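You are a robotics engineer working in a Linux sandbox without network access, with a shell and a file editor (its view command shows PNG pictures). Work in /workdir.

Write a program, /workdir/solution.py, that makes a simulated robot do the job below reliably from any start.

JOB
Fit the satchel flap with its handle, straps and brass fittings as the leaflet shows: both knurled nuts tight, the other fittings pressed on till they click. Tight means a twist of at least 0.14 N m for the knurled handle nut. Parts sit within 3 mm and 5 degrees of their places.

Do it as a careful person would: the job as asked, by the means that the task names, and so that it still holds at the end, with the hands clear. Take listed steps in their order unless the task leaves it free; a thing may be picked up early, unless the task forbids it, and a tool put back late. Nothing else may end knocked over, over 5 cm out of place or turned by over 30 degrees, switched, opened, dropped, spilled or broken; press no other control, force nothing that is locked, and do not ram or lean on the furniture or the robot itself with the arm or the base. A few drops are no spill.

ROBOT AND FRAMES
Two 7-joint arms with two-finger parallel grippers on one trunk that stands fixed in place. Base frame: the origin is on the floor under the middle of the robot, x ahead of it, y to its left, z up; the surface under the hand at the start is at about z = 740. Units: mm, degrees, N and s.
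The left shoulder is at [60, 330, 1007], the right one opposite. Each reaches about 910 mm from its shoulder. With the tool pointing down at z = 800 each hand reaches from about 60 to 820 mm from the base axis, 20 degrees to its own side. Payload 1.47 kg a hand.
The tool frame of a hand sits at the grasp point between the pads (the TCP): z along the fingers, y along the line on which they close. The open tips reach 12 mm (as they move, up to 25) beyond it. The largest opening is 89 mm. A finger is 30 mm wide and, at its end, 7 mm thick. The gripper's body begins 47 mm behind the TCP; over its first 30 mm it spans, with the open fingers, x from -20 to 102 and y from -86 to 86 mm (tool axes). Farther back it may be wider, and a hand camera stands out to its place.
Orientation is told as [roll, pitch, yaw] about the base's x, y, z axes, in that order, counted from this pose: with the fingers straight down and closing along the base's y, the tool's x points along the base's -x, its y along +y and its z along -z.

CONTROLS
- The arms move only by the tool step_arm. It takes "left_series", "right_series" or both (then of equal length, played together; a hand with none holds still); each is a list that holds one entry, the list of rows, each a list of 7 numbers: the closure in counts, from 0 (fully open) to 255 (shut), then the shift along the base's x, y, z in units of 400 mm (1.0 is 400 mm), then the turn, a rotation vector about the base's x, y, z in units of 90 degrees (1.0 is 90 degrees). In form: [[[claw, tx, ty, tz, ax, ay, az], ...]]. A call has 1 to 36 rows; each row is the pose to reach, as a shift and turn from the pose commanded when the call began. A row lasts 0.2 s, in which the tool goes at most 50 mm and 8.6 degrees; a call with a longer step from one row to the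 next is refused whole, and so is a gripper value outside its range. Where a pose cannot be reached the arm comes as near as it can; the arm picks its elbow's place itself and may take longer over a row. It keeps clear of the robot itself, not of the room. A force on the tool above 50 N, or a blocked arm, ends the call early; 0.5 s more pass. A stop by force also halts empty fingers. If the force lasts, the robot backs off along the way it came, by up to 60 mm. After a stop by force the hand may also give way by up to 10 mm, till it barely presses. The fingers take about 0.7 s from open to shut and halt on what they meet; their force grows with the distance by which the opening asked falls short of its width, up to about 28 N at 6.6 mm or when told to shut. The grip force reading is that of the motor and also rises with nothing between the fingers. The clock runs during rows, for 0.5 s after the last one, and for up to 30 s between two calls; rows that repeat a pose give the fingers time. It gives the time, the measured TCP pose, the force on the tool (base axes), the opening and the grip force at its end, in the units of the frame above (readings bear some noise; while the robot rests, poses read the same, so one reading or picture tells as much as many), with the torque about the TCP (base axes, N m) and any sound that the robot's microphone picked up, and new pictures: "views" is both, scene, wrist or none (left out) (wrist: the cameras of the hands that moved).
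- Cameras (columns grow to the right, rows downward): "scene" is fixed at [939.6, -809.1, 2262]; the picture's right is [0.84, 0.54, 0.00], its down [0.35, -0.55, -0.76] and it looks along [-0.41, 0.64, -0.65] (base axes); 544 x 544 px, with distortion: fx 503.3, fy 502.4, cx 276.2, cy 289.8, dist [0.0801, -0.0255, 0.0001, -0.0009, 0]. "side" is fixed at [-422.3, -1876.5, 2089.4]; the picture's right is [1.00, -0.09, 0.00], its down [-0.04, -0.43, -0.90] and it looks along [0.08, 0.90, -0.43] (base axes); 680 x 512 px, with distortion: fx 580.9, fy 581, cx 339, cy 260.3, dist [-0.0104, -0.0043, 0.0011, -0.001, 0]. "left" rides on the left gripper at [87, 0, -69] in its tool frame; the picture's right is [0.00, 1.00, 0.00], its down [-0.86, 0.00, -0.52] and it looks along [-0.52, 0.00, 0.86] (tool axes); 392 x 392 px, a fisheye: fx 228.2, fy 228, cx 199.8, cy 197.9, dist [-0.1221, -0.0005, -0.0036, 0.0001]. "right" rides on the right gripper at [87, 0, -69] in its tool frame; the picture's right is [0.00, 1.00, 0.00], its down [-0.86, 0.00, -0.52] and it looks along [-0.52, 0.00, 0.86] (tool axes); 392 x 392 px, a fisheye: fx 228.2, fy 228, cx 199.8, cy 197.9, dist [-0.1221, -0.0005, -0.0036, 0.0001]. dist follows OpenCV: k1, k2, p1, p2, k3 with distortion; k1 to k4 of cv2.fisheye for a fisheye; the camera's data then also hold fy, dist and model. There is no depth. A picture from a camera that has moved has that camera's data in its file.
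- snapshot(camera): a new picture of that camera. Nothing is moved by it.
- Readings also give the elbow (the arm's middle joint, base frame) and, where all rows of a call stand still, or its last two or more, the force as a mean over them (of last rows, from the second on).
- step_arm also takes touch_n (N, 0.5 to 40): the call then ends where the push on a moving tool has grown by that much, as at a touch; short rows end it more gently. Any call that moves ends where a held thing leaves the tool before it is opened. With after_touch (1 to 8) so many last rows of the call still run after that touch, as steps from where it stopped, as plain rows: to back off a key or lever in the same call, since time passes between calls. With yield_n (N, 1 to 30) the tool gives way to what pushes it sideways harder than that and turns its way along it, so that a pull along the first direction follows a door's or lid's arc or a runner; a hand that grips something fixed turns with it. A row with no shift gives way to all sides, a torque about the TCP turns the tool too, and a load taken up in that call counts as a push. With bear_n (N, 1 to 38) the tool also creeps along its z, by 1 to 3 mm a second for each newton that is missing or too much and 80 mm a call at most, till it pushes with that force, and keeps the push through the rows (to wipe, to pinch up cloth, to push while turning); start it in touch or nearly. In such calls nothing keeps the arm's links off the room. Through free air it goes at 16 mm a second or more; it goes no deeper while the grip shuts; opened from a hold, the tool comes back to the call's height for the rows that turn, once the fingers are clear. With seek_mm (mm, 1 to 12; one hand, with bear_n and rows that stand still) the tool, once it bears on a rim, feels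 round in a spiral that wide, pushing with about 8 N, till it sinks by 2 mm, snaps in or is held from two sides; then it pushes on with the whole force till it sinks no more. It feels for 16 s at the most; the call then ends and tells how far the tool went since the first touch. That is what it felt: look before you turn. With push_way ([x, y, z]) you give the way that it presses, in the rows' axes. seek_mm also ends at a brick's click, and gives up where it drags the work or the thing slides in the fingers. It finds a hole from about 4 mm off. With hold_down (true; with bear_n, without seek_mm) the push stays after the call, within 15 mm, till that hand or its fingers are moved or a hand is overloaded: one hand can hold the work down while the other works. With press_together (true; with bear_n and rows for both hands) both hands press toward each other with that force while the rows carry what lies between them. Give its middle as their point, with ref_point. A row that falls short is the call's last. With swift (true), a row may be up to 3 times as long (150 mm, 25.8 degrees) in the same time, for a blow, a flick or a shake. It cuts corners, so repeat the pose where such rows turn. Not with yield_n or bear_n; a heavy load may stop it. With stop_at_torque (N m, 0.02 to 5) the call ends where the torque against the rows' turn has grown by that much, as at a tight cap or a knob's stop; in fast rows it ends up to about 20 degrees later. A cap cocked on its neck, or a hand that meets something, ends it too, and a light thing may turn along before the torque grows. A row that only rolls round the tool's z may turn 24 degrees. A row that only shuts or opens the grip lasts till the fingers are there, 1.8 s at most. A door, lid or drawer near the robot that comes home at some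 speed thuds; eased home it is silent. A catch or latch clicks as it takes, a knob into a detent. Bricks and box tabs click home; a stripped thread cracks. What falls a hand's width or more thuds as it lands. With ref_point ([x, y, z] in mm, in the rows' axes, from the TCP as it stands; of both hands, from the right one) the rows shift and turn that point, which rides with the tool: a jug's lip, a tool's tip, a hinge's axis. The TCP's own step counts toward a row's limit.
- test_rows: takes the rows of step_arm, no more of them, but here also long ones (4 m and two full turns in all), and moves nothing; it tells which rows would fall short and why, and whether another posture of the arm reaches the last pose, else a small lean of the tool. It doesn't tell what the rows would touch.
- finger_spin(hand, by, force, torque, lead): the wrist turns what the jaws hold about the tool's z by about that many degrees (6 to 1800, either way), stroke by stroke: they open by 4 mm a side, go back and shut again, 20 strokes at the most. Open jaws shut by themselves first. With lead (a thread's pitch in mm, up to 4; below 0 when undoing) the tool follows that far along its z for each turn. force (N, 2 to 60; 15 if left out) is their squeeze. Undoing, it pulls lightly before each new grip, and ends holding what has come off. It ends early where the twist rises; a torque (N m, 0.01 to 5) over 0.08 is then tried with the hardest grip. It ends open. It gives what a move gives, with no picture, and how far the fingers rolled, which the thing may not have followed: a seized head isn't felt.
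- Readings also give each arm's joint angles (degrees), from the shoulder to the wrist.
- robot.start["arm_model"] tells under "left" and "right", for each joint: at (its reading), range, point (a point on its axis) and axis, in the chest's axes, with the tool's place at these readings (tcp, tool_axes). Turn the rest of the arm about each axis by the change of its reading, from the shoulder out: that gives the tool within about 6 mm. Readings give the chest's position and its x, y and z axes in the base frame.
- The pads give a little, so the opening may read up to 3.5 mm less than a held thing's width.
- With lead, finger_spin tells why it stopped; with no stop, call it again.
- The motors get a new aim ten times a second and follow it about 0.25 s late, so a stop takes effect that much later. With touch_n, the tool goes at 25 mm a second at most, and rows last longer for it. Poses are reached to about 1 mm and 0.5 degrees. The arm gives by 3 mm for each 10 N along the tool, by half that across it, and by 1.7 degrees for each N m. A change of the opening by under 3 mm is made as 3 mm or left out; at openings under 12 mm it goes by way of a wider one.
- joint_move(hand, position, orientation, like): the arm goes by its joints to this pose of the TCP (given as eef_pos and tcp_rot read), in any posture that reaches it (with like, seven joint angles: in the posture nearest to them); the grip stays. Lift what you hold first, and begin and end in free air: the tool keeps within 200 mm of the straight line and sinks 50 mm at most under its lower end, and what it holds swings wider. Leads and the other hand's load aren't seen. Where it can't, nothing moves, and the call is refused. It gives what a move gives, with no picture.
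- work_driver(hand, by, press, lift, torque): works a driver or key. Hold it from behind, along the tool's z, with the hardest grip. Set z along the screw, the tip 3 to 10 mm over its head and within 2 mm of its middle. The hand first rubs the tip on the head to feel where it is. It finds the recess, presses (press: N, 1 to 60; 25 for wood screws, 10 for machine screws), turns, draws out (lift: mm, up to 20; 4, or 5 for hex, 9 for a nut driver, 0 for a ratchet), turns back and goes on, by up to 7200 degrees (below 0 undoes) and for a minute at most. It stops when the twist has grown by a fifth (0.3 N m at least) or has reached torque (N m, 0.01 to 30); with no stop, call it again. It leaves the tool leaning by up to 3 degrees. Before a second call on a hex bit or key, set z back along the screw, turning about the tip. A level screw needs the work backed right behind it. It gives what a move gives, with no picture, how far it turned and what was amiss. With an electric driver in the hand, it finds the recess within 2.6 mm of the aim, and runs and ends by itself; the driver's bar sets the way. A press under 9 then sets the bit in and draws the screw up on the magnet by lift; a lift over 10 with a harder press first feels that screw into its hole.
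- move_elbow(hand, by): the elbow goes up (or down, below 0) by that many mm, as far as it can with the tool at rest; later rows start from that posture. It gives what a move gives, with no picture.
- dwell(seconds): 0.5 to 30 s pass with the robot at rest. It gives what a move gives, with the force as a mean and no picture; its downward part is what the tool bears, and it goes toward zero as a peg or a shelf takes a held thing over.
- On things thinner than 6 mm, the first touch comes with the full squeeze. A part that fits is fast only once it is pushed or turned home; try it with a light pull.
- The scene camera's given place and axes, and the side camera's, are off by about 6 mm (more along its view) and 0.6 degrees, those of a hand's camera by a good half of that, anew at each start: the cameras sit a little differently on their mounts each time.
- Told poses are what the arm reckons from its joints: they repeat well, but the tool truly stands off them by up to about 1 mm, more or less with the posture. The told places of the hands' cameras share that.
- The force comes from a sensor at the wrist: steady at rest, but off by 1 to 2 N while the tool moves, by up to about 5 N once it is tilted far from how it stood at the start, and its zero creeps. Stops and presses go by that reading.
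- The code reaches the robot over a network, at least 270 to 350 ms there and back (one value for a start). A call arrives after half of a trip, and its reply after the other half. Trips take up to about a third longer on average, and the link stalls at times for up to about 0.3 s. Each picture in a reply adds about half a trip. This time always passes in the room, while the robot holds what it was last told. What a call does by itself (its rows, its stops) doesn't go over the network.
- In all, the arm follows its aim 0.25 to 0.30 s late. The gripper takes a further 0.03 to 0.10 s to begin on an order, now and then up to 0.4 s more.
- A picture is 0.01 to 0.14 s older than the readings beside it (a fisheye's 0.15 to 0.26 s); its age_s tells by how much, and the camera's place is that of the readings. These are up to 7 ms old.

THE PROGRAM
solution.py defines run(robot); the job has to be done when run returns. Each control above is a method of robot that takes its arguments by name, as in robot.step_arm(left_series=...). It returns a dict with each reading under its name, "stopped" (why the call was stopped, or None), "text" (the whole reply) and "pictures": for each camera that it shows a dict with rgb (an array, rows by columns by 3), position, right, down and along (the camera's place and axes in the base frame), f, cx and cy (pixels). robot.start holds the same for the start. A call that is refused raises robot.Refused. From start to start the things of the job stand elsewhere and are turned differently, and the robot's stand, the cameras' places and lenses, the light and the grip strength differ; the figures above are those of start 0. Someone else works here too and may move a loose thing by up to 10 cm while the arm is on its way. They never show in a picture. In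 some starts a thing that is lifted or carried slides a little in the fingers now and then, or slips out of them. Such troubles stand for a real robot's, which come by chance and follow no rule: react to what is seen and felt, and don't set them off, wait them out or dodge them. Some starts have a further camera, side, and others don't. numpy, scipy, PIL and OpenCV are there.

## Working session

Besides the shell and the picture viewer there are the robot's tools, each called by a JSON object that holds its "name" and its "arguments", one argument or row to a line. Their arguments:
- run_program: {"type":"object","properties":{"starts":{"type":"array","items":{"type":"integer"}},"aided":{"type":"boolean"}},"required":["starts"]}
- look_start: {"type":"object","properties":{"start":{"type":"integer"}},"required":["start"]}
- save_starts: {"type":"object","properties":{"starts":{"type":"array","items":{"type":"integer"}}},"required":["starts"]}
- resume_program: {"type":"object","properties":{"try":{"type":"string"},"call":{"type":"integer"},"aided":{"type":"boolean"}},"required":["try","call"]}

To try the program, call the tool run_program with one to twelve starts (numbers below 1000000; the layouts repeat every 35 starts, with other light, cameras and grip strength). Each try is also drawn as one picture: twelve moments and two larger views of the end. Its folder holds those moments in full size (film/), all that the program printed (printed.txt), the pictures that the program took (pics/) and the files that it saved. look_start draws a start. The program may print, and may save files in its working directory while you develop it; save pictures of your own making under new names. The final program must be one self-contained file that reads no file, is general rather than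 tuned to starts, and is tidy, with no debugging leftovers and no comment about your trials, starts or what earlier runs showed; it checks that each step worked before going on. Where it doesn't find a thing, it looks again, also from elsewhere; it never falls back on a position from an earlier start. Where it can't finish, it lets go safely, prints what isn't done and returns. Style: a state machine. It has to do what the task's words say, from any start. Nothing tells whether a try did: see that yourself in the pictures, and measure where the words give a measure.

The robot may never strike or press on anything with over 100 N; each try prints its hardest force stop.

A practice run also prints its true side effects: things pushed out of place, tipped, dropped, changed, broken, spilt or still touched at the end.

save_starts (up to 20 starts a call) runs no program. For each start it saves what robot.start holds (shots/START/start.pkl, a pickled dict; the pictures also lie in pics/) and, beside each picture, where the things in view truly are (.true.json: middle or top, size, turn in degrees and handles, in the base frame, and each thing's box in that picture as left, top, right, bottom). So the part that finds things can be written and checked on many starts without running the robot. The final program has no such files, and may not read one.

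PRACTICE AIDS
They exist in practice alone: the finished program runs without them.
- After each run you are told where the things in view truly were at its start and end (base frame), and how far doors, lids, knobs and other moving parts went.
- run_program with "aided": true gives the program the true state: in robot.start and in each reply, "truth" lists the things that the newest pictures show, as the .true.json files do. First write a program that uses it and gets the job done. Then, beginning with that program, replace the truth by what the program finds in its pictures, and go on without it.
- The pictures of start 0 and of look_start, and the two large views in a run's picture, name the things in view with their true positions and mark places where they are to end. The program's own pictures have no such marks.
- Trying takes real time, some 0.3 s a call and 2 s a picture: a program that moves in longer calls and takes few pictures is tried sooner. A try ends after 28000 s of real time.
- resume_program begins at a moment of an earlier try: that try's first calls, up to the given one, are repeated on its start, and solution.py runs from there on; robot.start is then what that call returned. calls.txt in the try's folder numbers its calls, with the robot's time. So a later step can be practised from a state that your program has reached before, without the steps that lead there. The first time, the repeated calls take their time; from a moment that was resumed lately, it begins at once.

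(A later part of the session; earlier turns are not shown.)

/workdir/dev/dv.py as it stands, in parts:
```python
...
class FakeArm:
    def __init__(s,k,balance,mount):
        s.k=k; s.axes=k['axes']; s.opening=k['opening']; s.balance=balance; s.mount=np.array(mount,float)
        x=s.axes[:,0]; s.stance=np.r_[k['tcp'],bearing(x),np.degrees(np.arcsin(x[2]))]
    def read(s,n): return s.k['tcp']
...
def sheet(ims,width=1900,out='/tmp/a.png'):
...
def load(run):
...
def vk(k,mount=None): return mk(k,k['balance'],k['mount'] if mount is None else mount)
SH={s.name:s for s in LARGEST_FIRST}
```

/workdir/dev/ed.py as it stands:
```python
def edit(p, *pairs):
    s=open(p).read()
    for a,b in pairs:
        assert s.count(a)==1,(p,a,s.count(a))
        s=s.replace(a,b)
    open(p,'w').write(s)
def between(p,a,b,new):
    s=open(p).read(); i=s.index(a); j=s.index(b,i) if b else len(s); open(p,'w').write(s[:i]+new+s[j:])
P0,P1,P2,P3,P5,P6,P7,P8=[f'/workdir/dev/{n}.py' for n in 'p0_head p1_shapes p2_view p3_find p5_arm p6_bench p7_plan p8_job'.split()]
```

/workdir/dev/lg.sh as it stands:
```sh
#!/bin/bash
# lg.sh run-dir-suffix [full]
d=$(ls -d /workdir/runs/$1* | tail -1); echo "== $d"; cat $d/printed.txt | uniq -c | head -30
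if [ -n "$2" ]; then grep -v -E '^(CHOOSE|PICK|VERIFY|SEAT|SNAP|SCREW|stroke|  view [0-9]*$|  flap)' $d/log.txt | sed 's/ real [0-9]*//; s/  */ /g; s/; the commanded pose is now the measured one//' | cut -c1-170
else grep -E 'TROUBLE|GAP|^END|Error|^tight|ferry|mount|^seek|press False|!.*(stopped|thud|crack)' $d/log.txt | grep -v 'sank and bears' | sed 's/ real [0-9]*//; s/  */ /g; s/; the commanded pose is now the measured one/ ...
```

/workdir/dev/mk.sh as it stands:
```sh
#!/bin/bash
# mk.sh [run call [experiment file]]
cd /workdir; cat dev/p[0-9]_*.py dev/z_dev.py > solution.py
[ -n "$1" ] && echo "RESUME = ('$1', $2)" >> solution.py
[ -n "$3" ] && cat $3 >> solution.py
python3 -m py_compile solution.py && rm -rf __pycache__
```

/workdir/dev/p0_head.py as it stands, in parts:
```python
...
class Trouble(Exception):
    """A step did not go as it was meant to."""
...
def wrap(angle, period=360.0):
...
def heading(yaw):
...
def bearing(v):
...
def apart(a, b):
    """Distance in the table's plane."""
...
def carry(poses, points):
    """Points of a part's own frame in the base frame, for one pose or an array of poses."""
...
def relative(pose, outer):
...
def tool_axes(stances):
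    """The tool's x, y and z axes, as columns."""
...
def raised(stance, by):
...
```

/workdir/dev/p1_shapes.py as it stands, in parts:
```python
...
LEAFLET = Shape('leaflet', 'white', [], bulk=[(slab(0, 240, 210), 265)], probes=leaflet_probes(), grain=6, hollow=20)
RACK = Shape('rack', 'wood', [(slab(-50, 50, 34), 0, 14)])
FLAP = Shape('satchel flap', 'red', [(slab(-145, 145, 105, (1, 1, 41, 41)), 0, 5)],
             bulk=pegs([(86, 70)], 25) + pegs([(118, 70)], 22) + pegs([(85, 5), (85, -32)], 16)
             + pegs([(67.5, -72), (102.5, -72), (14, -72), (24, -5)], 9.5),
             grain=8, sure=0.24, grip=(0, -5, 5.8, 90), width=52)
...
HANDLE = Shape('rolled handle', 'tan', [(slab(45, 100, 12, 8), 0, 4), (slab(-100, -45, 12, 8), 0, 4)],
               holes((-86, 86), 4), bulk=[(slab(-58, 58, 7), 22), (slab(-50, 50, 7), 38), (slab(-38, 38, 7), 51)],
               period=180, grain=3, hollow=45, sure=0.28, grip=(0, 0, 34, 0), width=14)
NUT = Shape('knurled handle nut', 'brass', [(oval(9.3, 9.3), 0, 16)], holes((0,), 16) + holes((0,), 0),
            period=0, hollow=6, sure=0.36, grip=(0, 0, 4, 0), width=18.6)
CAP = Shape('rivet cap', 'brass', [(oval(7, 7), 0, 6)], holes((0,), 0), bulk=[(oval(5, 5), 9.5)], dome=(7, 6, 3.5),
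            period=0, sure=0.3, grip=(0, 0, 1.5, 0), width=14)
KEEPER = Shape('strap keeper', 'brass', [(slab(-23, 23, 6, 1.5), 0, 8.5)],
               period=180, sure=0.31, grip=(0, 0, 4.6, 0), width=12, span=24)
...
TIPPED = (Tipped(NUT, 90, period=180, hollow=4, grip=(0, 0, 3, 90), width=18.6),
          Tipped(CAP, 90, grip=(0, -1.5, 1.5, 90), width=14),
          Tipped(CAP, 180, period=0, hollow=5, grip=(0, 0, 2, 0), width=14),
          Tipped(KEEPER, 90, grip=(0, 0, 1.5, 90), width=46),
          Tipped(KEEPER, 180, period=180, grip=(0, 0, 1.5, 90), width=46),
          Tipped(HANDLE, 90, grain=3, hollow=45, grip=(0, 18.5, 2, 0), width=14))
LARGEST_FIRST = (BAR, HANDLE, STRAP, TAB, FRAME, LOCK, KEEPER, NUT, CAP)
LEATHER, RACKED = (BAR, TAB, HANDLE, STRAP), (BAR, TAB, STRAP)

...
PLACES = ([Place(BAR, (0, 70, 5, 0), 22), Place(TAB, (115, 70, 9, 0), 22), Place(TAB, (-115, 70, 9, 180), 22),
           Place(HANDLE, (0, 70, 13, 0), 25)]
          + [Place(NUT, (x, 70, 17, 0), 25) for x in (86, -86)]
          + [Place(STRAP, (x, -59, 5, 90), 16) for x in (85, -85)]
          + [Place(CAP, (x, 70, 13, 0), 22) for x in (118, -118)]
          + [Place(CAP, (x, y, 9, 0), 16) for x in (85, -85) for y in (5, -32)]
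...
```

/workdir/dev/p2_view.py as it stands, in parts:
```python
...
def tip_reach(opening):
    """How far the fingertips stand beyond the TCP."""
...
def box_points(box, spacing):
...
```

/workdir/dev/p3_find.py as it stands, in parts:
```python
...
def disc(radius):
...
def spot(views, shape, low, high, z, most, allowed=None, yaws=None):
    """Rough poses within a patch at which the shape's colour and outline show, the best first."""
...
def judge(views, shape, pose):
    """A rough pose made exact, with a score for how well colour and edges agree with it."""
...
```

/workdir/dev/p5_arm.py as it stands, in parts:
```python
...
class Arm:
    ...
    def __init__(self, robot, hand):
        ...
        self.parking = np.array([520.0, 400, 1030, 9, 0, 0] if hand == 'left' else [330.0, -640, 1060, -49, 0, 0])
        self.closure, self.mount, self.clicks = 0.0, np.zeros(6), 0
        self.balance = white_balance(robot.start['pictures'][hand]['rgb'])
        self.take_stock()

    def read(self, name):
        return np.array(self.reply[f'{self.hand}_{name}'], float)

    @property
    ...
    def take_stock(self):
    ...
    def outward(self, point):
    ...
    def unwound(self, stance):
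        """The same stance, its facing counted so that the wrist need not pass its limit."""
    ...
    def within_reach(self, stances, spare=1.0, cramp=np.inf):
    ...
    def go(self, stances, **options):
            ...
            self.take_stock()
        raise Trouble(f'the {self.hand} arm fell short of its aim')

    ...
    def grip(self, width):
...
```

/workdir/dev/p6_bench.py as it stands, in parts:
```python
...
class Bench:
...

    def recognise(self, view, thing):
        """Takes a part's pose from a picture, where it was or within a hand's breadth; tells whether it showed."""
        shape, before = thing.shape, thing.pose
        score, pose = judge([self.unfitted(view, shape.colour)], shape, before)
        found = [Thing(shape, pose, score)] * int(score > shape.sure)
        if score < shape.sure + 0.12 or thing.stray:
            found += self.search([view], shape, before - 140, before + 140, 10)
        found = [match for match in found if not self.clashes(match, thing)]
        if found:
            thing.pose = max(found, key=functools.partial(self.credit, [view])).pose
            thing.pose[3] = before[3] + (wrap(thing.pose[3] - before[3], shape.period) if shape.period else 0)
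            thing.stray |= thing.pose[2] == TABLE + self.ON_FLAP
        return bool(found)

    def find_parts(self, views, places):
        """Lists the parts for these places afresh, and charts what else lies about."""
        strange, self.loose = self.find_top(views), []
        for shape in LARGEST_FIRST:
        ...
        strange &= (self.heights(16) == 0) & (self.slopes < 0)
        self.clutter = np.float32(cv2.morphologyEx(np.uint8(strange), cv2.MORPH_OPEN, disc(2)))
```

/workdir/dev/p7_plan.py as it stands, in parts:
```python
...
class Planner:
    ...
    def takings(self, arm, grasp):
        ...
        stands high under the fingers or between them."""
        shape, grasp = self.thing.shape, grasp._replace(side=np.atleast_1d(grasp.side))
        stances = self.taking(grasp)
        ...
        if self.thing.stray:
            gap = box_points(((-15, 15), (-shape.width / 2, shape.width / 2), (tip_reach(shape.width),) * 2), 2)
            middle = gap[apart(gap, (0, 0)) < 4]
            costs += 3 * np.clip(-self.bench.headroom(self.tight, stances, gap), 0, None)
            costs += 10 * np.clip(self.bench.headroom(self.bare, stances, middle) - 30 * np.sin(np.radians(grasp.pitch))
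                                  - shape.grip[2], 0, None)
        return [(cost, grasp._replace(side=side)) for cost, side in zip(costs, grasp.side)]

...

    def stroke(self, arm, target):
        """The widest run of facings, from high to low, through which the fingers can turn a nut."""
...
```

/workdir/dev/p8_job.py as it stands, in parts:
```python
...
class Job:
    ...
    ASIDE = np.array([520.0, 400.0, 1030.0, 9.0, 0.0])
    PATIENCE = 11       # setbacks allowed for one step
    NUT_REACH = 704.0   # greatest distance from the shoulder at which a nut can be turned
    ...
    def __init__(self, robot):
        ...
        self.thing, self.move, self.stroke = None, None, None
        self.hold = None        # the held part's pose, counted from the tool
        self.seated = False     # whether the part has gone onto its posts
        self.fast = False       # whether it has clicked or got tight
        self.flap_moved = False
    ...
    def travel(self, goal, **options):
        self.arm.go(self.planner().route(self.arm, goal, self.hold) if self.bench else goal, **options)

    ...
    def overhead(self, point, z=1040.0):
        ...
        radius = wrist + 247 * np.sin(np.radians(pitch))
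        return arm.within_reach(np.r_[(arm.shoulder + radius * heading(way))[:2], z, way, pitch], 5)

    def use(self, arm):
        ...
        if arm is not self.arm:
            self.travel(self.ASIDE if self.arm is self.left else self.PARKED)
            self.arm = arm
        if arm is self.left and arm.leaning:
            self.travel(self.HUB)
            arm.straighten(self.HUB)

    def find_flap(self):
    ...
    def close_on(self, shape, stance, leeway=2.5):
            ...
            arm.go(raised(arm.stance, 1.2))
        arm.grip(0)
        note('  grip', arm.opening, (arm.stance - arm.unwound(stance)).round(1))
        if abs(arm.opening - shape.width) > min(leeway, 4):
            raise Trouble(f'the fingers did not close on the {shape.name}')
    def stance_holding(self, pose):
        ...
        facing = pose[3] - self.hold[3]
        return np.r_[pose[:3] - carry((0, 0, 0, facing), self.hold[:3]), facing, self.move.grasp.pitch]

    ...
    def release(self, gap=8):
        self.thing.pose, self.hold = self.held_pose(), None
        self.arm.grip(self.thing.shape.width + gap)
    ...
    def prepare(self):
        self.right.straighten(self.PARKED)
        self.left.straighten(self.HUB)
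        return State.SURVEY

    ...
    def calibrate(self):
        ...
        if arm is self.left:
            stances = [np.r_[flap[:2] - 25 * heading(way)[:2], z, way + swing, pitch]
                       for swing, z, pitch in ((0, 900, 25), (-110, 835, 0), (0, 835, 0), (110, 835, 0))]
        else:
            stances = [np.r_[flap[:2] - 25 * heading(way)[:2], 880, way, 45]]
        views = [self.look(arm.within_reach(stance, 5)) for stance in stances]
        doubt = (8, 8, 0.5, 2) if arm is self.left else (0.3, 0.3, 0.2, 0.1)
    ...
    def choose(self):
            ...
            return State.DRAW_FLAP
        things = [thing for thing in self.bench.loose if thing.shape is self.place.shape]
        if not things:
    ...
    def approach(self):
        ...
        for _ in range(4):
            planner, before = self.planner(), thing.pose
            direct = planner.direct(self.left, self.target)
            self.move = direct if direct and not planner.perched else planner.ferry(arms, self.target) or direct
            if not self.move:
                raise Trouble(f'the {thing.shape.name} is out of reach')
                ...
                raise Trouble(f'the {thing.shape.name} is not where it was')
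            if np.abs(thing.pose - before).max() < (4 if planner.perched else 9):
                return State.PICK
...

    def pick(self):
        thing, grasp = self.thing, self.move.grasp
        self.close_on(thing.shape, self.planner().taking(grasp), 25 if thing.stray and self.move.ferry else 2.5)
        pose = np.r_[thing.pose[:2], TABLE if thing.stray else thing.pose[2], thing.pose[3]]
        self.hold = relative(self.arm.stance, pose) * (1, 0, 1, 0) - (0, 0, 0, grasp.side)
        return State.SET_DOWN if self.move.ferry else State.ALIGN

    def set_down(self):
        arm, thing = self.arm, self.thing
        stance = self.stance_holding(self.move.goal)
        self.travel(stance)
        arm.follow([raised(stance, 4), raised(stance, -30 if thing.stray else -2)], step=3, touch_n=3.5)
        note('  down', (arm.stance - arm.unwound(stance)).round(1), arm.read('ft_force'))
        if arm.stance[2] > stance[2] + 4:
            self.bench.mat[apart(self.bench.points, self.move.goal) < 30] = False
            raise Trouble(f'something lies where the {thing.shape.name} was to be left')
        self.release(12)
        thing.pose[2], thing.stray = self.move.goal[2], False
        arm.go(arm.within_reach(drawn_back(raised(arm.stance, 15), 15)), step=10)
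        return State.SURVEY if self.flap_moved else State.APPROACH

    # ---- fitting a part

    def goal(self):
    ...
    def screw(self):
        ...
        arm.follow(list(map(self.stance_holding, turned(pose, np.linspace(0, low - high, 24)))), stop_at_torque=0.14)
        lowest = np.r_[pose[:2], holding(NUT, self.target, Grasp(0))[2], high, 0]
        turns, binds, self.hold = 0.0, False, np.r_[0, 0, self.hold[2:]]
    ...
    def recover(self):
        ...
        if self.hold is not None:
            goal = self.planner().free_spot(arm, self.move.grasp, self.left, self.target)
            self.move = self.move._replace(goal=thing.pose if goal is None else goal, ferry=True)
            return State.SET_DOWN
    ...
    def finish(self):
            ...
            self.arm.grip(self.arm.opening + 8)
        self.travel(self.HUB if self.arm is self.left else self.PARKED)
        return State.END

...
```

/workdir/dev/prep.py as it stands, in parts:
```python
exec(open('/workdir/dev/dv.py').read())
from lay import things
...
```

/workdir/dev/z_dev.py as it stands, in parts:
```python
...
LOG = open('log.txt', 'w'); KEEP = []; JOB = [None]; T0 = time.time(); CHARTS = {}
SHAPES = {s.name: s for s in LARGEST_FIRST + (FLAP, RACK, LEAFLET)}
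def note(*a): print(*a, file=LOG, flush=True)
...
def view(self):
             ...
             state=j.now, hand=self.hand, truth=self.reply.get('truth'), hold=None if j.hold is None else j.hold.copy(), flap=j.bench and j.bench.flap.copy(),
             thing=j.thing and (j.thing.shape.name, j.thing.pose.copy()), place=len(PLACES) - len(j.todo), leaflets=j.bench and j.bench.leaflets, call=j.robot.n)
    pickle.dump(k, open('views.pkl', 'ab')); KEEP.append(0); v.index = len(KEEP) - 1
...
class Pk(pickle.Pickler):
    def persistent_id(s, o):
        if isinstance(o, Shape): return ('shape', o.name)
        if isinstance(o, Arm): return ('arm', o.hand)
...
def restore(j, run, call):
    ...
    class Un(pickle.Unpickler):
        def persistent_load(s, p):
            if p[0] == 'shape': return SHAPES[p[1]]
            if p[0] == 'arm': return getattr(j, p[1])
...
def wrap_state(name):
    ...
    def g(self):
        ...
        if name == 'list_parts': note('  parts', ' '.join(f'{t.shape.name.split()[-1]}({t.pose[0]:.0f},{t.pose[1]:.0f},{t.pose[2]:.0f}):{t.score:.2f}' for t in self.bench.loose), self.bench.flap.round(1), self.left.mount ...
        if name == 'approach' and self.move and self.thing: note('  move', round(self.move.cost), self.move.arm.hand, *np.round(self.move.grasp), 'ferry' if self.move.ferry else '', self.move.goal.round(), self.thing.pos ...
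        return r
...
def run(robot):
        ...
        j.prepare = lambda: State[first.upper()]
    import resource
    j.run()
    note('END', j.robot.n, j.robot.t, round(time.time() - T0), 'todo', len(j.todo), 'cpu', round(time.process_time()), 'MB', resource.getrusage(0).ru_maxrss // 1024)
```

```bash
cd /workdir; python3 - <<'E'
exec(open('/workdir/dev/ed.py').read())
between(P7,"            gap = box_points(","        return [(cost, grasp._replace",'''            gap = box_points(((-15, 15), (-shape.width / 2, shape.width / 2), (tip_reach(shape.width),) * 2), 2)
            lowest = holding(shape, np.r_[pose[:2], TABLE, pose[3]], grasp)
            under = carry(pose, shape.grip[:3]) + grasp.shift * (shape in LEATHER) * heading(stances[:, 3])
            costs += 3 * np.clip(-self.bench.headroom(self.tight, stances, gap), 0, None)
            costs += 10 * np.clip(stances[:, 2] - lowest[:, 2] - self.bench.at(self.bare, under), 0, None)
''')
edit(P7,("shape, grasp = self.thing.shape, grasp._replace(side=np.atleast_1d(grasp.side))","shape, pose, grasp = self.thing.shape, self.thing.pose, grasp._replace(side=np.atleast_1d(grasp.side))"))
edit(P1,('LEATHER, RACKED =','''

def postures(shape):
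    """The ways in which a part may lie."""
    return [shape.upright] + [tipped for tipped in TIPPED if tipped.upright is shape.upright]


LEATHER, RACKED ='''))
s=open(P8).read()
a=s.index("    HUB = "); b=s.index("    PATIENCE"); s=s[:a]+s[b:]; open(P8,'w').write(s)
edit(P8,
("        self.hold = None        # the held part's pose, counted from the tool\n","        self.hold = None        # the held part's pose, counted from the tool\n        self.load = None        # points of the held part, in the tool's axes\n"),
("route(self.arm, goal, self.hold)","route(self.arm, goal, self.load)"),
("[:2], z, way, pitch], 5)","[:2], z, way, pitch, 0], 5)"),
('''            self.travel(self.ASIDE if self.arm is self.left else self.PARKED)
            self.arm = arm
        if arm is self.left and arm.leaning:
            self.travel(self.HUB)
            arm.straighten(self.HUB)
''','''            self.retire(self.arm.parking)
            self.arm = arm
            arm.straighten(arm.hub)
        elif arm.leaning or arm.stuck:
            self.retire(arm.hub)

    def retire(self, stance):
        """Brings the hand up into free air, and from there to a stance in a good posture."""
        self.arm.follow(self.planner().route(self.arm, self.arm.hub) if self.bench else self.arm.hub)
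        self.arm.straighten(stance)
'''),
("        arm.grip(0)\n        note('  grip'","        arm.grip(shape.width - 8 if shape in LEATHER else 0)\n        note('  grip'"),
("if abs(arm.opening - shape.width) > min(leeway, 4):","if abs(arm.opening - shape.width) > min(leeway, 6):"),
("facing, self.move.grasp.pitch]","facing, self.move.grasp.pitch, 0]"),
("self.thing.pose, self.hold = self.held_pose(), None","self.thing.pose, self.hold, self.load = self.held_pose(), None, None"),
('''        self.right.straighten(self.PARKED)
        self.left.straighten(self.HUB)
''','''        self.right.straighten(self.right.parking)
        self.left.straighten(self.left.hub)
'''),
("z, way + swing, pitch]","z, way + swing, pitch, 0]"),
("            stances = [np.r_[flap[:2] - 25 * heading(way)[:2], 880, way, 45]]","            pitch = np.interp(apart(flap, arm.shoulder), (600, 850), (15, 45))\n            stances = [np.r_[flap[:2] - 25 * heading(way)[:2], 880, way, pitch, 0]]"),
("arm.within_reach(stance, 5)) for","arm.within_reach(stance, 5, 0)) for"),
("if thing.shape is self.place.shape]","if thing.shape.upright is self.place.shape]"),
('''            planner, before = self.planner(), thing.pose
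            direct = planner.direct(self.left, self.target)
            self.move = direct if direct and not planner.perched else planner.ferry(arms, self.target) or direct
''','''            planner, before = self.planner(), copy.copy(thing)
            self.move = planner.move(arms, self.target)
'''),
("if np.abs(thing.pose - before).max() < (4 if planner.perched else 9):","if thing.shape is before.shape and np.abs(thing.pose - before.pose).max() < (4 if planner.perched else 9):"),
("[2], high, 0]","[2], high, 0, 0]"),
("free_spot(arm, self.move.grasp, self.left, self.target)","free_spot(arm, self.move.grasp, self.move.grasp, self.left, self.target)"),
("else goal, ferry=True)","else goal, ferry=self.move.grasp)"),
("        self.travel(self.HUB if self.arm is self.left else self.PARKED)\n","        self.retire(self.arm.parking)\n"),
)
between(P8,"    def pick(self):","    # ---- fitting a part",'''    def pick(self):
        arm, thing, grasp = self.arm, self.thing, self.move.grasp
        self.close_on(thing.shape, self.planner().taking(grasp), 25 if thing.stray and self.move.ferry else 2.5)
        pose = np.r_[thing.pose[:2], TABLE if thing.stray else thing.pose[2], thing.pose[3]]
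        self.hold = relative(arm.stance, pose) * (1, 0, 1, 0) - (0, 0, 0, grasp.side + thing.shape.grip[3])
        self.load = (carry(self.held_pose(), underside(thing.shape)) - arm.stance[:3]) @ arm.axes
        if thing.shape.tip:
            self.load = np.vstack([self.load, self.load + thing.shape.height * UP @ arm.axes])
        return State.SET_DOWN if self.move.ferry else State.ALIGN

    def set_down(self):
        """Leaves the part on a bare spot. A tipped one is turned on the way, and topples the rest by itself."""
        arm, thing, move = self.arm, self.thing, self.move
        tumbled = move.ferry != move.grasp
        self.travel(holding(thing.shape, move.goal, move.ferry) if tumbled else self.stance_holding(move.goal))
        arm.follow(raised(arm.stance, -4 - self.planner().room_under(arm, self.load)), step=3, touch_n=3.5)
        note('  down', arm.stance.round(1), arm.read('ft_force'))
        self.release(12)
        thing.pose[2], thing.stray = move.goal[2], tumbled
        arm.go(arm.within_reach(drawn_back(raised(arm.stance, 15), 15)), step=10)
        return State.SURVEY if self.flap_moved else State.SEARCH if tumbled else State.APPROACH

''')
edit(P7,("    def stroke(self",'''    def room_under(self, arm, load):
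        """How far the hand can sink before its fingers touch, or a load that lay flat."""
        points = tool_points(int(np.ceil(arm.opening)))
        points = points if self.thing.stray else np.vstack([points, load])
        return self.bench.headroom(self.bare, arm.stance[None], points)[0]

    def stroke(self'''))
edit(P5,("self.closure, self.mount, self.clicks = 0.0, np.zeros(6), 0","self.closure, self.mount, self.clicks, self.stuck = 0.0, np.zeros(6), 0, False"),
("        raise Trouble(f'the {self.hand} arm fell","        self.stuck = True\n        raise Trouble(f'the {self.hand} arm fell"),
('''        self.take_stock()
        if self.reply['stopped']:
            raise Trouble(self.reply['stopped'])

    def view''','''        self.stuck = False
        self.take_stock()
        if self.reply['stopped']:
            raise Trouble(self.reply['stopped'])

    def view'''))
between(P6,"    def recognise(","    def find_parts(",'''    def recognise(self, view, thing):
        """Takes a part's pose from a picture, where it was or within a hand's breadth; tells whether it showed."""
        before = thing.pose
        score, pose = judge([self.unfitted(view, thing.shape.colour)], thing.shape, before)
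        found = [Thing(thing.shape, pose, score)] * int(score > thing.shape.sure)
        for shape in postures(thing.shape) if score < thing.shape.sure + 0.2 or thing.stray else ():
            found += self.search([view], shape, before - 140, before + 140, 10)
        found = [match for match in found if not self.clashes(match, thing)]
        note('  seen', [(match.shape.tip, match.pose.round().tolist(), round(match.score, 2)) for match in found[:5]] if len(found) > 1 else '')
        if found:
            match = max(found, key=functools.partial(self.credit, [view]))
            thing.shape, thing.pose = match.shape, match.pose
            thing.pose[3] = before[3] + (wrap(match.pose[3] - before[3], match.shape.period) if match.shape.period else 0)
            thing.stray |= thing.pose[2] == TABLE + self.ON_FLAP
        return bool(found)

''')
edit('/workdir/dev/z_dev.py',("SHAPES = {s.name: s for s in LARGEST_FIRST + (FLAP, RACK, LEAFLET)}","SHAPES = {(s.name, s.tip): s for s in LARGEST_FIRST + TIPPED + (FLAP, RACK, LEAFLET)}"),
("return ('shape', o.name)","return ('shape', (o.name, o.tip))"),
("thing=j.thing and (j.thing.shape.name, j.thing.pose.copy())","thing=j.thing and (j.thing.shape.name, j.thing.pose.copy(), j.thing.shape.tip)"),
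("'ferry' if self.move.ferry else ''","f'ferry{self.move.ferry.pitch} tip{self.thing.shape.tip}' if self.move.ferry else ''"))
edit('/workdir/dev/dv.py',("bearing(x),np.degrees(np.arcsin(x[2]))]","bearing(x),np.degrees(np.arcsin(x[2])),0]"))
edit('/workdir/dev/lg.sh',("|  flap)","|  flap|  seen $)"))
E
dev/mk.sh; cat > /tmp/t4.py <<'E'
exec(open('/workdir/dev/dv.py').read())
def bench_of(run):
    K=load(run); n=[i for i,k in enumerate(K) if k['state'] in ('approach','draw_flap')][0]; m=K[n]
    V=[vk(k,m['mount']) for k in K[:n] if k['state']=='survey'][-8:]
    b=Bench(m['flap']); b.find_leaflets(V); V=[b.shade(v) for v in V]; b.find_parts(V,PLACES)
    return b
class R: pass
class SimArm(Arm):
    stance=None; opening=30.
    def __init__(s,hand):
        s.hand=hand; s.side=-1 if hand=='left' else 1; s.shoulder=np.array([60,-330*s.side,1007.])
def cached(run):
    import os
    f=f'/tmp/bench_{run}.pkl'
    if not os.path.exists(f):
        b=bench_of(run); b.loose=[(t.shape.name,t.pose,t.score) for t in b.loose]; pickle.dump(b.__dict__,open(f,'wb'))
    b=object.__new__(Bench); b.__dict__.update(pickle.load(open(f,'rb'))); b.loose=[Thing(SH[n],p,s) for n,p,s in b.loose]
    return b
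L,Rt=SimArm('left'),SimArm('right')
def chart_im(b):
    h=np.maximum(b.heights(0),b.slopes); im=np.dstack([np.clip(h*6,0,255)]*3); im[...,2]+=60*b.mat*(h<=0); im[...,0]+=60*(b.inside<0)*(h<=0)
    return np.ascontiguousarray(np.clip(im,0,255).astype(np.uint8))
E
cat > /tmp/t5.py <<'E'
exec(open('/tmp/t4.py').read())
ims=[]
for run in ['029_start2','029_start9']:
    b=cached(run); lines=[]
    for place in PLACES:
        th=min([t for t in b.loose if t.shape is place.shape],key=lambda t:apart(t.pose,L.shoulder)); target=b.pose_of(place)
        for _ in range(3):
            t0=time.process_time(); p=Planner(b,th); m=p.move((L,Rt),target); t1=time.process_time()
            a=m.arm; a.stance=a.unwound(p.taking(m.grasp)); a.opening=th.shape.width
            ld=(carry(th.pose,underside(th.shape))-a.stance[:3])@tool_axes(a.stance)
            w=p.route(a,holding(th.shape,m.goal,m.grasp),ld); mid=w[:,:3]+tool_axes(w)@ld.mean(0); lines.append(mid)
            print(place.shape.name[-6:],a.hand,round(m.cost),np.round(m.grasp[:2]),'ferry' if m.ferry else '',m.goal.round()[:2] if m.ferry else '',f'{t1-t0:.1f} {time.process_time()-t1:.1f}',' '.join(f'{z:.0f}' for z in mid[1:,2]-740))
            if not m.ferry: break
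            th.pose=m.goal
        if place is PLACES[0]: im=chart_im(b)
        b.loose.remove(th); b.fitted.append(place)
    im=cv2.resize(np.maximum(im,chart_im(b)),None,fx=2,fy=2,interpolation=cv2.INTER_NEAREST)
    for l in lines: cv2.polylines(im,[((l[:,1::-1]-b.low[::-1])/b.CELL*2).astype(np.int32)],False,(255,200,0),1)
    ims.append(im[::-1,::-1][100:-100,100:1050])
sheet(ims,1910)
E
python3 /tmp/t5.py
```

```text
le bar left 1 [0 0]   0.0 0.7 21 21 21 21 21 21 21 21 23 23 23 23 23 23 23 23 23 23 23 23 23 23 32 32 32 32 32 32 32
ng tab left 0 [0 0]   0.0 0.6 19 19 19 19 19 19 27 30 30 30 30 30 30 30
ng tab left 2 [0 0]   0.0 0.8 19 19 19 19 19 19 19 19 19 19 19 19 14 14 14 14 14 14 14 14 14 14 14 14 14 14 14 21 21 21 21 21 30 30 30 30 30 30 30
handle left 1 [180   0]   0.0 0.6 11 16 16 22 22 22 22 22 22 31 31 31 31 31 31
le nut right 12 [15.  0.] ferry [ 536. -169.] 0.2 0.5 13 13 13 13 13 13 13 13 13 4
le nut left 0 [315.   0.]   0.0 0.7 13 13 13 13 13 13 13 13 13 13 13 14 16 17 17 22 22 26 29 29 29 29 29 29
le nut right 12 [15.  0.] ferry [ 536. -169.] 0.2 0.5 9 13 13 13 13 13 13 13 4
le nut left 0 [315.   0.]   0.0 0.8 18 22 22 22 22 22 22 22 18 14 12 12 12 12 10 14 14 14 14 14 14 14 14 16 20 20 25 29 29 29 29 29 29
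 strap left 4 [0 0]   0.0 0.7 20 20 20 20 20 20 20 20 20 20 20 15 15 15 15 15 15 15 15 15 15 22 22 22 22 22 22
 strap left 4 [0 0]   0.0 0.6 20 20 20 20 20 20 20 20 20 20 20 22 22 22 22 22 22 22
et cap left 23 [285.  15.]   0.1 0.6 4 4 4 4 5 9 9 10 18 18 18 18 18 18 22 26 26 26 26 26 26 26
et cap left 24 [75. 15.]   0.1 0.6 4 4 9 9 10 12 19 26 26 26 26 26 26 26
et cap left 5 [300.   0.]   0.1 0.7 4 10 21 21 21 21 21 21 21 18 18 18 18 18 19 20 20 20 20 20 20 20
et cap left 5 [315.   0.]   0.1 0.7 10 11 21 22 22 22 22 22 22 22 21 10 9 9 14 14 20 20 20 20 20 20 20
et cap left 27 [330.  20.]   0.1 0.7 13 13 13 18 18 18 18 18 18 18 17 17 17 17 17 17 17 15 14 14 14 14 14 14 19 20 20 20 20 20 20
et cap right 38 [ 0. 10.] ferry [662.  13.] 0.2 0.6 4 4 4 4 4 4 4 4 4 4 4 4 4 4 4 4 4
et cap left 5 [315.   0.]   0.1 0.6 21 21 21 23 23 23 23 23 23 23 23 21 21 21 21 21 21 21 20
keeper left 10 [180   0]   0.0 0.6 18 18 18 18 18 18 18 18 18 18 18 18 18 18 14 14 14
keeper right 13 [180   0] ferry [662.  13.] 0.2 0.6 4 4 4 4 4 4 4 4 4 4 4 4 4 4 4 4 4
keeper left 1 [180   0]   0.0 0.7 18 18 18 18 18 18 18 18 18 18 18 18 12 12 12 12 4 4 4 4 4 4 4 4 4 4 4 4 5 5 5 13 13 13 14 14 14 14 14 14
 frame left 14 [180   0]   0.0 0.7 5 5 5 5 5 5 5 5 5 5 5 5 10 12 14 14 14 14 14 14 14 14 14 14
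n lock left 1 [180   0]   0.0 0.7 4 4 4 4 4 4 4 4 4 13 13 13 13 13 13 13 14 14 14 14 14 14 14
le bar left 1 [180   0]   0.0 0.7 21 21 21 21 21 29 29 32 32 32 32 32 32 32 32 32 32 32 32 32 32 32
ng tab left 1 [0 0]   0.0 0.7 27 27 27 27 27 27 27 21 21 21 21 21 12 12 12 12 11 11 11 15 29 29 29 29 30 30 30 30 30 30 30
ng tab left 3 [0 0]   0.0 0.7 19 21 21 21 21 21 21 21 21 21 21 21 21 21 21 21 21 21 21 30 30 30 30 30 30 30
handle left 43 [0 5]   0.0 0.9 11 11 16 16 16 22 22 22 22 22 22 22 22 22 22 22 16 22 22 22 22 22 22 22 22 22 31 31 31 31 31 31 31 31 31 31
le nut left 0 [285.   0.]   0.0 0.7 4 5 9 9 9 11 13 15 18 25 29 29 29 29 29 29
le nut left 1 [255.   0.]   0.0 0.7 18 18 18 18 14 9 9 9 9 9 9 11 12 13 14 21 30 35 35 35 35 35 35 35 35 35 29
 strap left 4 [0 0]   0.0 0.7 20 20 20 20 20 24 24 24 24 28 28 28 24 24 22 22 22 22 22 22 22 22 22 22
 strap left 15 [0 0]   0.0 0.7 20 20 20 20 20 20 20 20 20 20 20 24 24 24 24 22 22 22 22
et cap left 22 [240.  15.]   0.1 0.6 4 4 4 4 4 9 9 9 9 9 10 22 26 26 26 26 26 26 26
et cap left 23 [285.  15.]   0.1 0.9 4 4 4 4 4 4 4 4 4 4 4 5 5 5 6 7 13 13 13 13 13 13 13 13 11 10 10 11 14 14 14 14 14 14 14 14 14 14 13 15 25 26 26 26 26 26 26
et cap left 5 [300.   0.]   0.1 0.7 11 11 11 11 11 11 11 11 11 11 11 11 9 9 9 9 9 9 9 12 19 20 20 20 20 20 20
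et cap left 5 [315.   0.]   0.1 0.6 4 4 17 17 17 17 17 17 21 21 21 21 21 21 20
et cap left 5 [300.   0.]   0.1 0.8 4 4 4 4 11 11 11 11 11 11 11 11 6 7 13 13 13 13 13 13 13 13 13 11 12 14 14 14 14 19 20 20 20 20 20 20
et cap left 21 [300.  15.]   0.1 0.8 4 4 4 4 12 12 12 12 12 12 12 12 13 13 13 13 18 18 18 18 18 18 18 18 18 14 14 14 14 14 14 14 14 20 20 20 20 20 20 20
keeper left 0 [180   0]   0.0 0.5 13 13 13 14 14 14 14 14 14
keeper left 19 [180   0]   0.0 0.7 4 4 4 4 4 4 4 4 4 4 9 13 13 13 13 13 13 13 13 13 14 14 14 14 14 14
 frame left 14 [180   0]   0.0 0.8 5 5 5 5 5 5 5 5 5 5 5 5 5 5 14 14 14 14 14 14 14 12 12 10 12 14 14 14 14 14 14 14 14 14 14
n lock left 4 [0 0]   0.0 0.7 18 18 18 18 18 18 18 18 18 18 18 18 18 18 18 13 13 13 13 14 14 14 14 14 14 14
```

View /tmp/a.png

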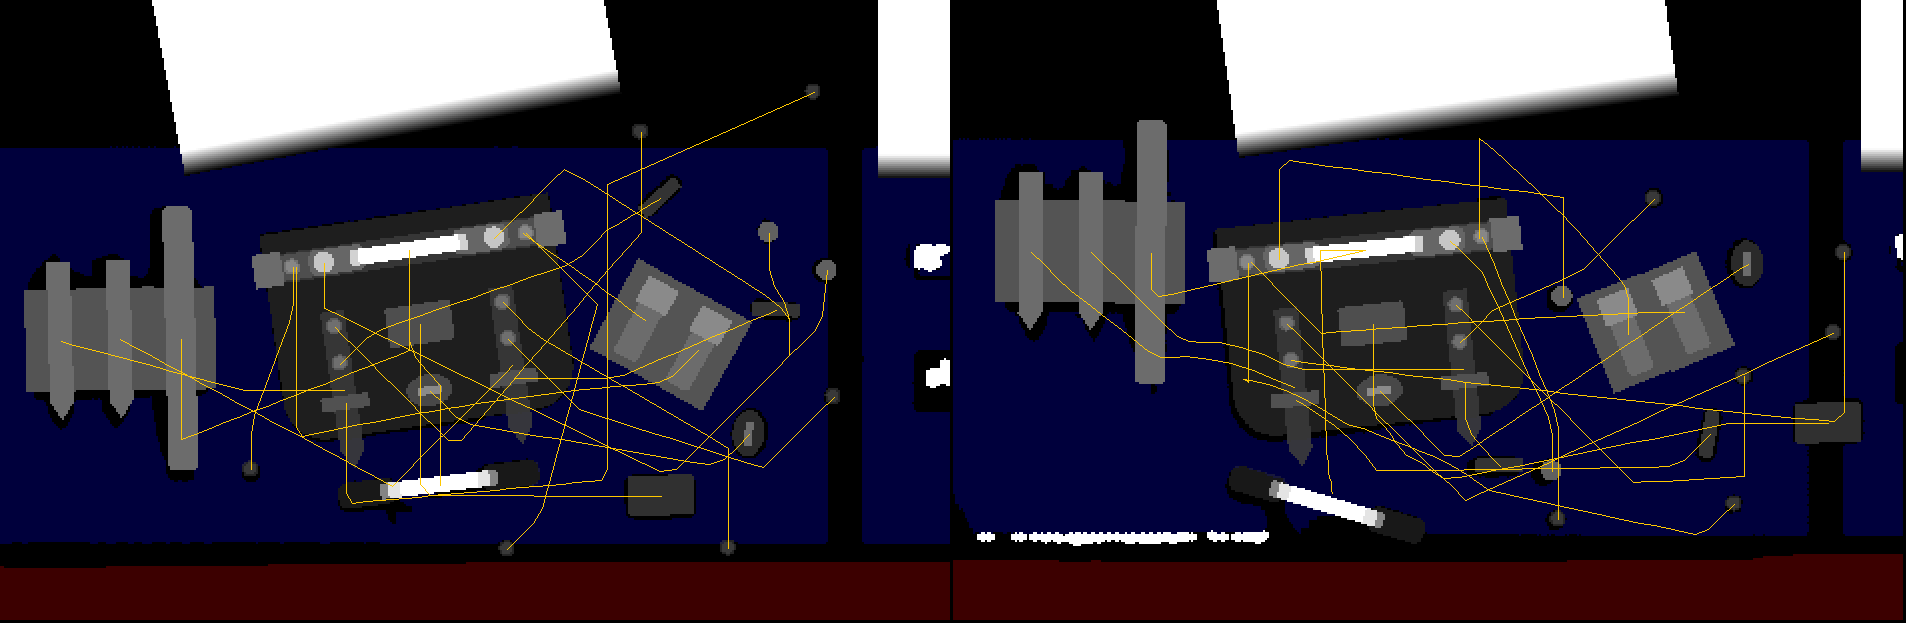

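```bash
cd /workdir; python3 - <<'E'
exec(open('/workdir/dev/ed.py').read())
edit('/workdir/dev/z_dev.py',("return SHAPES[p[1]]","return SHAPES[p[1] if isinstance(p[1], tuple) else (p[1], 0)]"))
edit(P6,("cv2.MORPH_OPEN, disc(2))","cv2.MORPH_OPEN, disc(3))"))
E
cat > dev/x_lib.py <<'E'

def tip_over(j, thing, grasps, leaving_of, shape=None):
    j.thing = thing; true_shape = thing.shape; j.use(j.left)
    for _ in range(2):
        thing.shape = shape or true_shape
        p = j.planner(); cost, grasp = min(c for g in grasps for c in p.takings(j.left, g)); leaving = leaving_of(grasp)
        goal = p.free_spot(j.left, grasp, leaving, j.left, j.target)
        note('TIP', thing.shape.name, cost, grasp, goal)
        j.move = Move(0, j.left, grasp, goal, leaving); j.left.ask_opening(open_for(thing.shape))
        v = j.look(drawn_back(p.taking(grasp), 60)); thing.shape = true_shape; before = thing.pose.copy()
        j.bench.recognise(v, thing); thing.shape = shape or true_shape
        if apart(before, thing.pose) < 9: break
    j.pick(); j.set_down(); thing.shape = true_shape
    note('  joints', j.left.read('joint angles'))
def portraits(j, thing, n=3):
    j.now = 'portrait'; j.use(j.left); j.left.ask_opening(30)
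    v = j.look(j.overhead(thing.pose, 930))
    T = [t for t in j.left.reply.get('truth') or [] if t['name'] == thing.shape.name]
    if T: thing.pose[:2] = min(T, key=lambda t: apart(t['centre'], thing.pose))['centre'][:2]
    way = j.left.outward(thing.pose)
    for swing in (-100, -20, 70)[:n]: j.look(np.r_[thing.pose[:2], 826, way + swing, 0, 0])
def nearest(j, shape, skip=()):
    return min([t for t in j.bench.loose if t.shape is shape and t not in skip], key=lambda t: apart(t.pose, (520, 150)))
def by_ends(shape):
    s = copy.copy(shape); s.grip = np.array([0, 0, 1.5, 90.]); s.width = 46; return s
E
cat > /tmp/x1.py <<'E'
def experiment(j):
    j.now = 'x'
    for shape, grasps, leave, alt in ((NUT, [Grasp(NUT.sides, 0, 8)], lambda g: Grasp(g.side, 60), None),
                                 (CAP, [Grasp(CAP.sides, 58)], lambda g: Grasp(g.side, -32), None),
                                 (HANDLE, [Grasp(HANDLE.sides)], lambda g: Grasp(g.side, roll=45), None),
                                 (KEEPER, [Grasp(KEEPER.sides, 0, 8)], lambda g: Grasp(g.side, 60), by_ends(KEEPER))):
        t = nearest(j, shape)
        try:
            tip_over(j, t, grasps, leave, alt); portraits(j, t)
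        except Exception: note(traceback.format_exc())
    snapshot(j, 'choose'); note('END', j.robot.n)
E
cat dev/x_lib.py /tmp/x1.py > /tmp/x.py; grep -n -E "^(LIST|CHOOSE|APPROACH)|parts" runs/027_start4/log.txt | head -4 | cut -c1-600; dev/mk.sh 027_start4 14 /tmp/x.py; grep -n "left the" runs/027_start4/log.txt | head -2;  grep -n -E "^(LIST|CHOOSE|APPROACH)|parts" runs/028_start0/log.txt runs/028_start1/log.txt | grep -E "call 14|parts" | cut -c1-600
```

```text
16:LIST_PARTS call 14 t 52 real 34 
17:  parts bar(622,531,754):0.37 handle(438,311,740):0.48 strap(639,650,754):0.41 strap(634,591,754):0.38 tab(651,-16,754):0.50 tab(640,44,754):0.49 frame(742,-48,740):0.62 lock(413,-181,740):0.52 keeper(540,-2,740):0.61 keeper(664,-145,740):0.46 nut(414,-73,740):0.64 nut(489,-200,740):0.59 cap(480,-39,740):0.52 cap(430,63,740):0.51 cap(556,-78,740):0.49 cap(508,-285,740):0.46 cap(522,54,740):0.46 cap(373,379,740):0.41 [620.2 267.5 740.9 269.4] [-3.94  0.62 -8.22 -0.38 -0.01 -0.29]
18:CHOOSE call 14 t 52 real 69 
31:CHOOSE call 23 t 108 real 95 
78:   ! 56 ['stopped in row 5 (left hand): the held thing left the tool; the commanded pose is now the measured one']
79:   TROUBLE Trouble('stopped in row 5 (left hand): the held thing left the tool; the commanded pose is now the measured one')
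runs/028_start0/log.txt:18:LIST_PARTS call 14 t 51 real 42 
runs/028_start0/log.txt:19:  parts bar(668,582,754):0.28 handle(470,364,740):0.35 strap(697,635,754):0.44 strap(728,687,754):0.30 tab(788,17,754):0.39 tab(773,75,754):0.38 frame(519,-108,740):0.53 lock(608,52,740):0.58 keeper(553,-18,740):0.53 keeper(522,156,740):0.50 nut(576,113,740):0.57 nut(681,18,740):0.56 cap(559,-170,740):0.45 cap(592,-144,740):0.45 cap(499,90,740):0.44 cap(686,115,740):0.44 cap(720,-36,740):0.43 cap(513,235,740):0.36 [705.1 326.7 740.  268.5] [ 0.66  1.95 -2.15  0.09  0.71 -0.39]
runs/028_start0/log.txt:20:CHOOSE call 14 t 51 real 98 
runs/028_start1/log.txt:18:LIST_PARTS call 14 t 52 real 42 
runs/028_start1/log.txt:19:  parts bar(635,522,754):0.34 handle(461,321,740):0.47 strap(648,581,754):0.46 strap(659,640,754):0.46 tab(726,4,754):0.48 tab(717,64,754):0.46 frame(553,-141,740):0.58 lock(507,0,740):0.54 keeper(501,127,740):0.55 keeper(676,-115,740):0.55 nut(628,-187,740):0.55 nut(878,-52,740):0.47 cap(503,161,740):0.49 cap(547,-212,740):0.47 cap(626,114,740):0.47 cap(630,44,740):0.47 cap(757,-52,740):0.45 cap(422,129,740):0.43 [648.  294.  740.  269.3] [-2.21  0.73 -8.04  0.07  0.46  0.03]
runs/028_start1/log.txt:20:CHOOSE call 14 t 52 real 101 
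runs/028_start1/log.txt:21:APPROACH call 14 t 52 real 101 handle bar
```

{"name": "resume_program", "arguments": {
  "try": "027_start4",
  "call": 14,
  "aided": true
}}

```text
start 4: the program ran to its end; ended at 53 s after 0 calls; force stops 0; side effects: none; picture: runs/030_start4/film.png
truly, at the start (base frame, mm): satchel flap middle [620.0, 268.0, 753.0], turned -91.0 degrees; handle bar middle [622.0, 531.0, 756.0], turned -6.0 degrees; pointed strap middle [629.0, 591.0, 756.0], turned -96.0 degrees; pointed strap middle [635.0, 650.0, 756.0], turned -96.0 degrees; ring tab middle [639.0, 43.0, 758.0], turned 11.0 degrees; ring tab middle [650.0, -15.0, 758.0], turned 11.0 degrees; rolled handle middle [439.0, 311.0, 765.0], turned 94.0 degrees; knurled handle nut middle [488.0, -199.0, 748.0], turned 150.0 degrees; strap keeper middle [540.0, -1.0, 744.0], turned 89.0 degrees; knurled handle nut middle [414.0, -72.0, 748.0], turned -35.0 degrees; strap keeper middle [663.0, -144.0, 744.0], turned 165.0 degrees; rivet cap middle [430.0, 63.0, 745.0], turned 84.0 degrees; rivet cap middle [480.0, -39.0, 745.0], turned 94.0 degrees; rivet cap middle [522.0, 54.0, 745.0], turned 21.0 degrees; rivet cap middle [373.0, 380.0, 745.0], turned 98.0 degrees; rivet cap middle [381.0, 160.0, 745.0], turned 177.0 degrees
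truly, at the end (base frame, mm): satchel flap middle [620.0, 268.0, 753.0], turned -91.0 degrees; handle bar middle [622.0, 531.0, 756.0], turned -6.0 degrees; pointed strap middle [629.0, 591.0, 756.0], turned -96.0 degrees; pointed strap middle [635.0, 650.0, 756.0], turned -96.0 degrees; ring tab middle [639.0, 43.0, 758.0], turned 11.0 degrees; ring tab middle [650.0, -15.0, 758.0], turned 11.0 degrees; rolled handle middle [439.0, 311.0, 765.0], turned 94.0 degrees; knurled handle nut middle [488.0, -199.0, 748.0], turned 150.0 degrees; strap keeper middle [540.0, -1.0, 744.0], turned 89.0 degrees; knurled handle nut middle [414.0, -72.0, 748.0], turned -35.0 degrees; strap keeper middle [663.0, -144.0, 744.0], turned 165.0 degrees; rivet cap middle [430.0, 63.0, 745.0], turned 84.0 degrees; rivet cap middle [373.0, 380.0, 745.0], turned 98.0 degrees; rivet cap middle [381.0, 160.0, 745.0], turned 177.0 degrees; oval turn lock middle [412.0, -180.0, 749.0], turned -144.0 degrees; name card frame middle [741.0, -48.0, 744.0], turned 60.0 degrees
```

```bash
cd /workdir; head -20 runs/030_start4/log.txt | cut -c1-200
```

```text
Traceback (most recent call last):
  File "solution.py", line 1742, in experiment
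    tip_over(j, t, grasps, leave, alt); portraits(j, t)
    ~~~~~~~~^^^^^^^^^^^^^^^^^^^^^^^^^^
  File "solution.py", line 1714, in tip_over
    p = j.planner(); cost, grasp = min(c for g in grasps for c in p.takings(j.left, g)); leaving = leaving_of(grasp)
                                   ~~~^^^^^^^^^^^^^^^^^^^^^^^^^^^^^^^^^^^^^^^^^^^^^^^^^
  File "solution.py", line 1714, in <genexpr>
    p = j.planner(); cost, grasp = min(c for g in grasps for c in p.takings(j.left, g)); leaving = leaving_of(grasp)
                                                                  ~~~~~~~~~^^^^^^^^^^^
  File "solution.py", line 1018, in takings
    stances = self.taking(grasp)
  File "solution.py", line 1007, in taking
    if not self.thing.stray:
           ^^^^^^^^^^^^^^^^
AttributeError: 'Thing' object has no attribute 'stray'

Traceback (most recent call last):
  File "solution.py", line 1742, in experiment
    tip_over(j, t, grasps, leave, alt); portraits(j, t)
```

```bash
cd /workdir; python3 - <<'E'
exec(open('/workdir/dev/ed.py').read())
edit('/workdir/dev/z_dev.py',("    import resource\n","""    elif 'experiment' in globals():
        j.prepare(); j.survey(); j.calibrate(); j.list_parts(); snapshot(j, 'choose'); return experiment(j)
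    import resource
"""))
E
dev/mk.sh none 0 /tmp/x.py; wc -l solution.py; ls dev
```

```text
1746 solution.py
base.py
cal5.pkl
calib0.py
cam.py
col.py
dv.py
e1.py
e10.py
e11.py
e12.py
e2.py
e3.py
e4.py
e5.py
e6.py
e7.py
e8.py
e9.py
ed.py
kin.py
lay.py
lg.sh
mk.sh
mont.py
old
p0_head.py
p1_shapes.py
p2_view.py
p3_find.py
p5_arm.py
p6_bench.py
p7_plan.py
p8_job.py
pr.sh
prep.py
s1.py
s2.py
sv.py
t1.py
v1.py
v2.py
v3.py
x1.py
x2.py
x_lib.py
xlib.py
z_dev.py
```

{"name": "run_program", "arguments": {
  "starts": [4],
  "aided": true
}}

```text
start 4: the program ran to its end; ended at 156 s after 38 calls; force stops 0; side effects: bag rivet2 is still touched; picture: runs/031_start4/film.png
truly, at the start (base frame, mm): satchel flap middle [620.0, 268.0, 753.0], turned -91.0 degrees; handle bar middle [622.0, 531.0, 756.0], turned -6.0 degrees; pointed strap middle [629.0, 591.0, 756.0], turned -96.0 degrees; pointed strap middle [635.0, 650.0, 756.0], turned -96.0 degrees; ring tab middle [639.0, 43.0, 758.0], turned 11.0 degrees; ring tab middle [650.0, -15.0, 758.0], turned 11.0 degrees; rolled handle middle [439.0, 311.0, 765.0], turned 94.0 degrees; knurled handle nut middle [488.0, -199.0, 748.0], turned 150.0 degrees; strap keeper middle [540.0, -1.0, 744.0], turned 89.0 degrees; knurled handle nut middle [414.0, -72.0, 748.0], turned -35.0 degrees; strap keeper middle [663.0, -144.0, 744.0], turned 165.0 degrees; rivet cap middle [430.0, 63.0, 745.0], turned 84.0 degrees; rivet cap middle [480.0, -39.0, 745.0], turned 94.0 degrees; rivet cap middle [522.0, 54.0, 745.0], turned 21.0 degrees; rivet cap middle [373.0, 380.0, 745.0], turned 98.0 degrees; rivet cap middle [381.0, 160.0, 745.0], turned 177.0 degrees
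truly, at the end (base frame, mm): satchel flap middle [620.0, 268.0, 753.0], turned -91.0 degrees; handle bar middle [622.0, 531.0, 756.0], turned -6.0 degrees; pointed strap middle [629.0, 591.0, 756.0], turned -96.0 degrees; pointed strap middle [635.0, 650.0, 756.0], turned -96.0 degrees; ring tab middle [639.0, 43.0, 758.0], turned 11.0 degrees; ring tab middle [650.0, -15.0, 758.0], turned 11.0 degrees; rolled handle middle [439.0, 311.0, 765.0], turned 94.0 degrees; knurled handle nut middle [488.0, -199.0, 748.0], turned 150.0 degrees; strap keeper middle [540.0, -1.0, 744.0], turned 89.0 degrees; knurled handle nut middle [442.0, -102.0, 750.0], turned -178.0 degrees; strap keeper middle [663.0, -144.0, 744.0], turned 165.0 degrees; rivet cap middle [430.0, 63.0, 745.0], turned 84.0 degrees; rivet cap middle [480.0, -39.0, 745.0], turned 94.0 degrees; rivet cap middle [514.0, 173.0, 993.0], turned 67.0 degrees; rivet cap middle [556.0, -79.0, 745.0], turned -99.0 degrees; oval turn lock middle [412.0, -180.0, 749.0], turned -144.0 degrees
```

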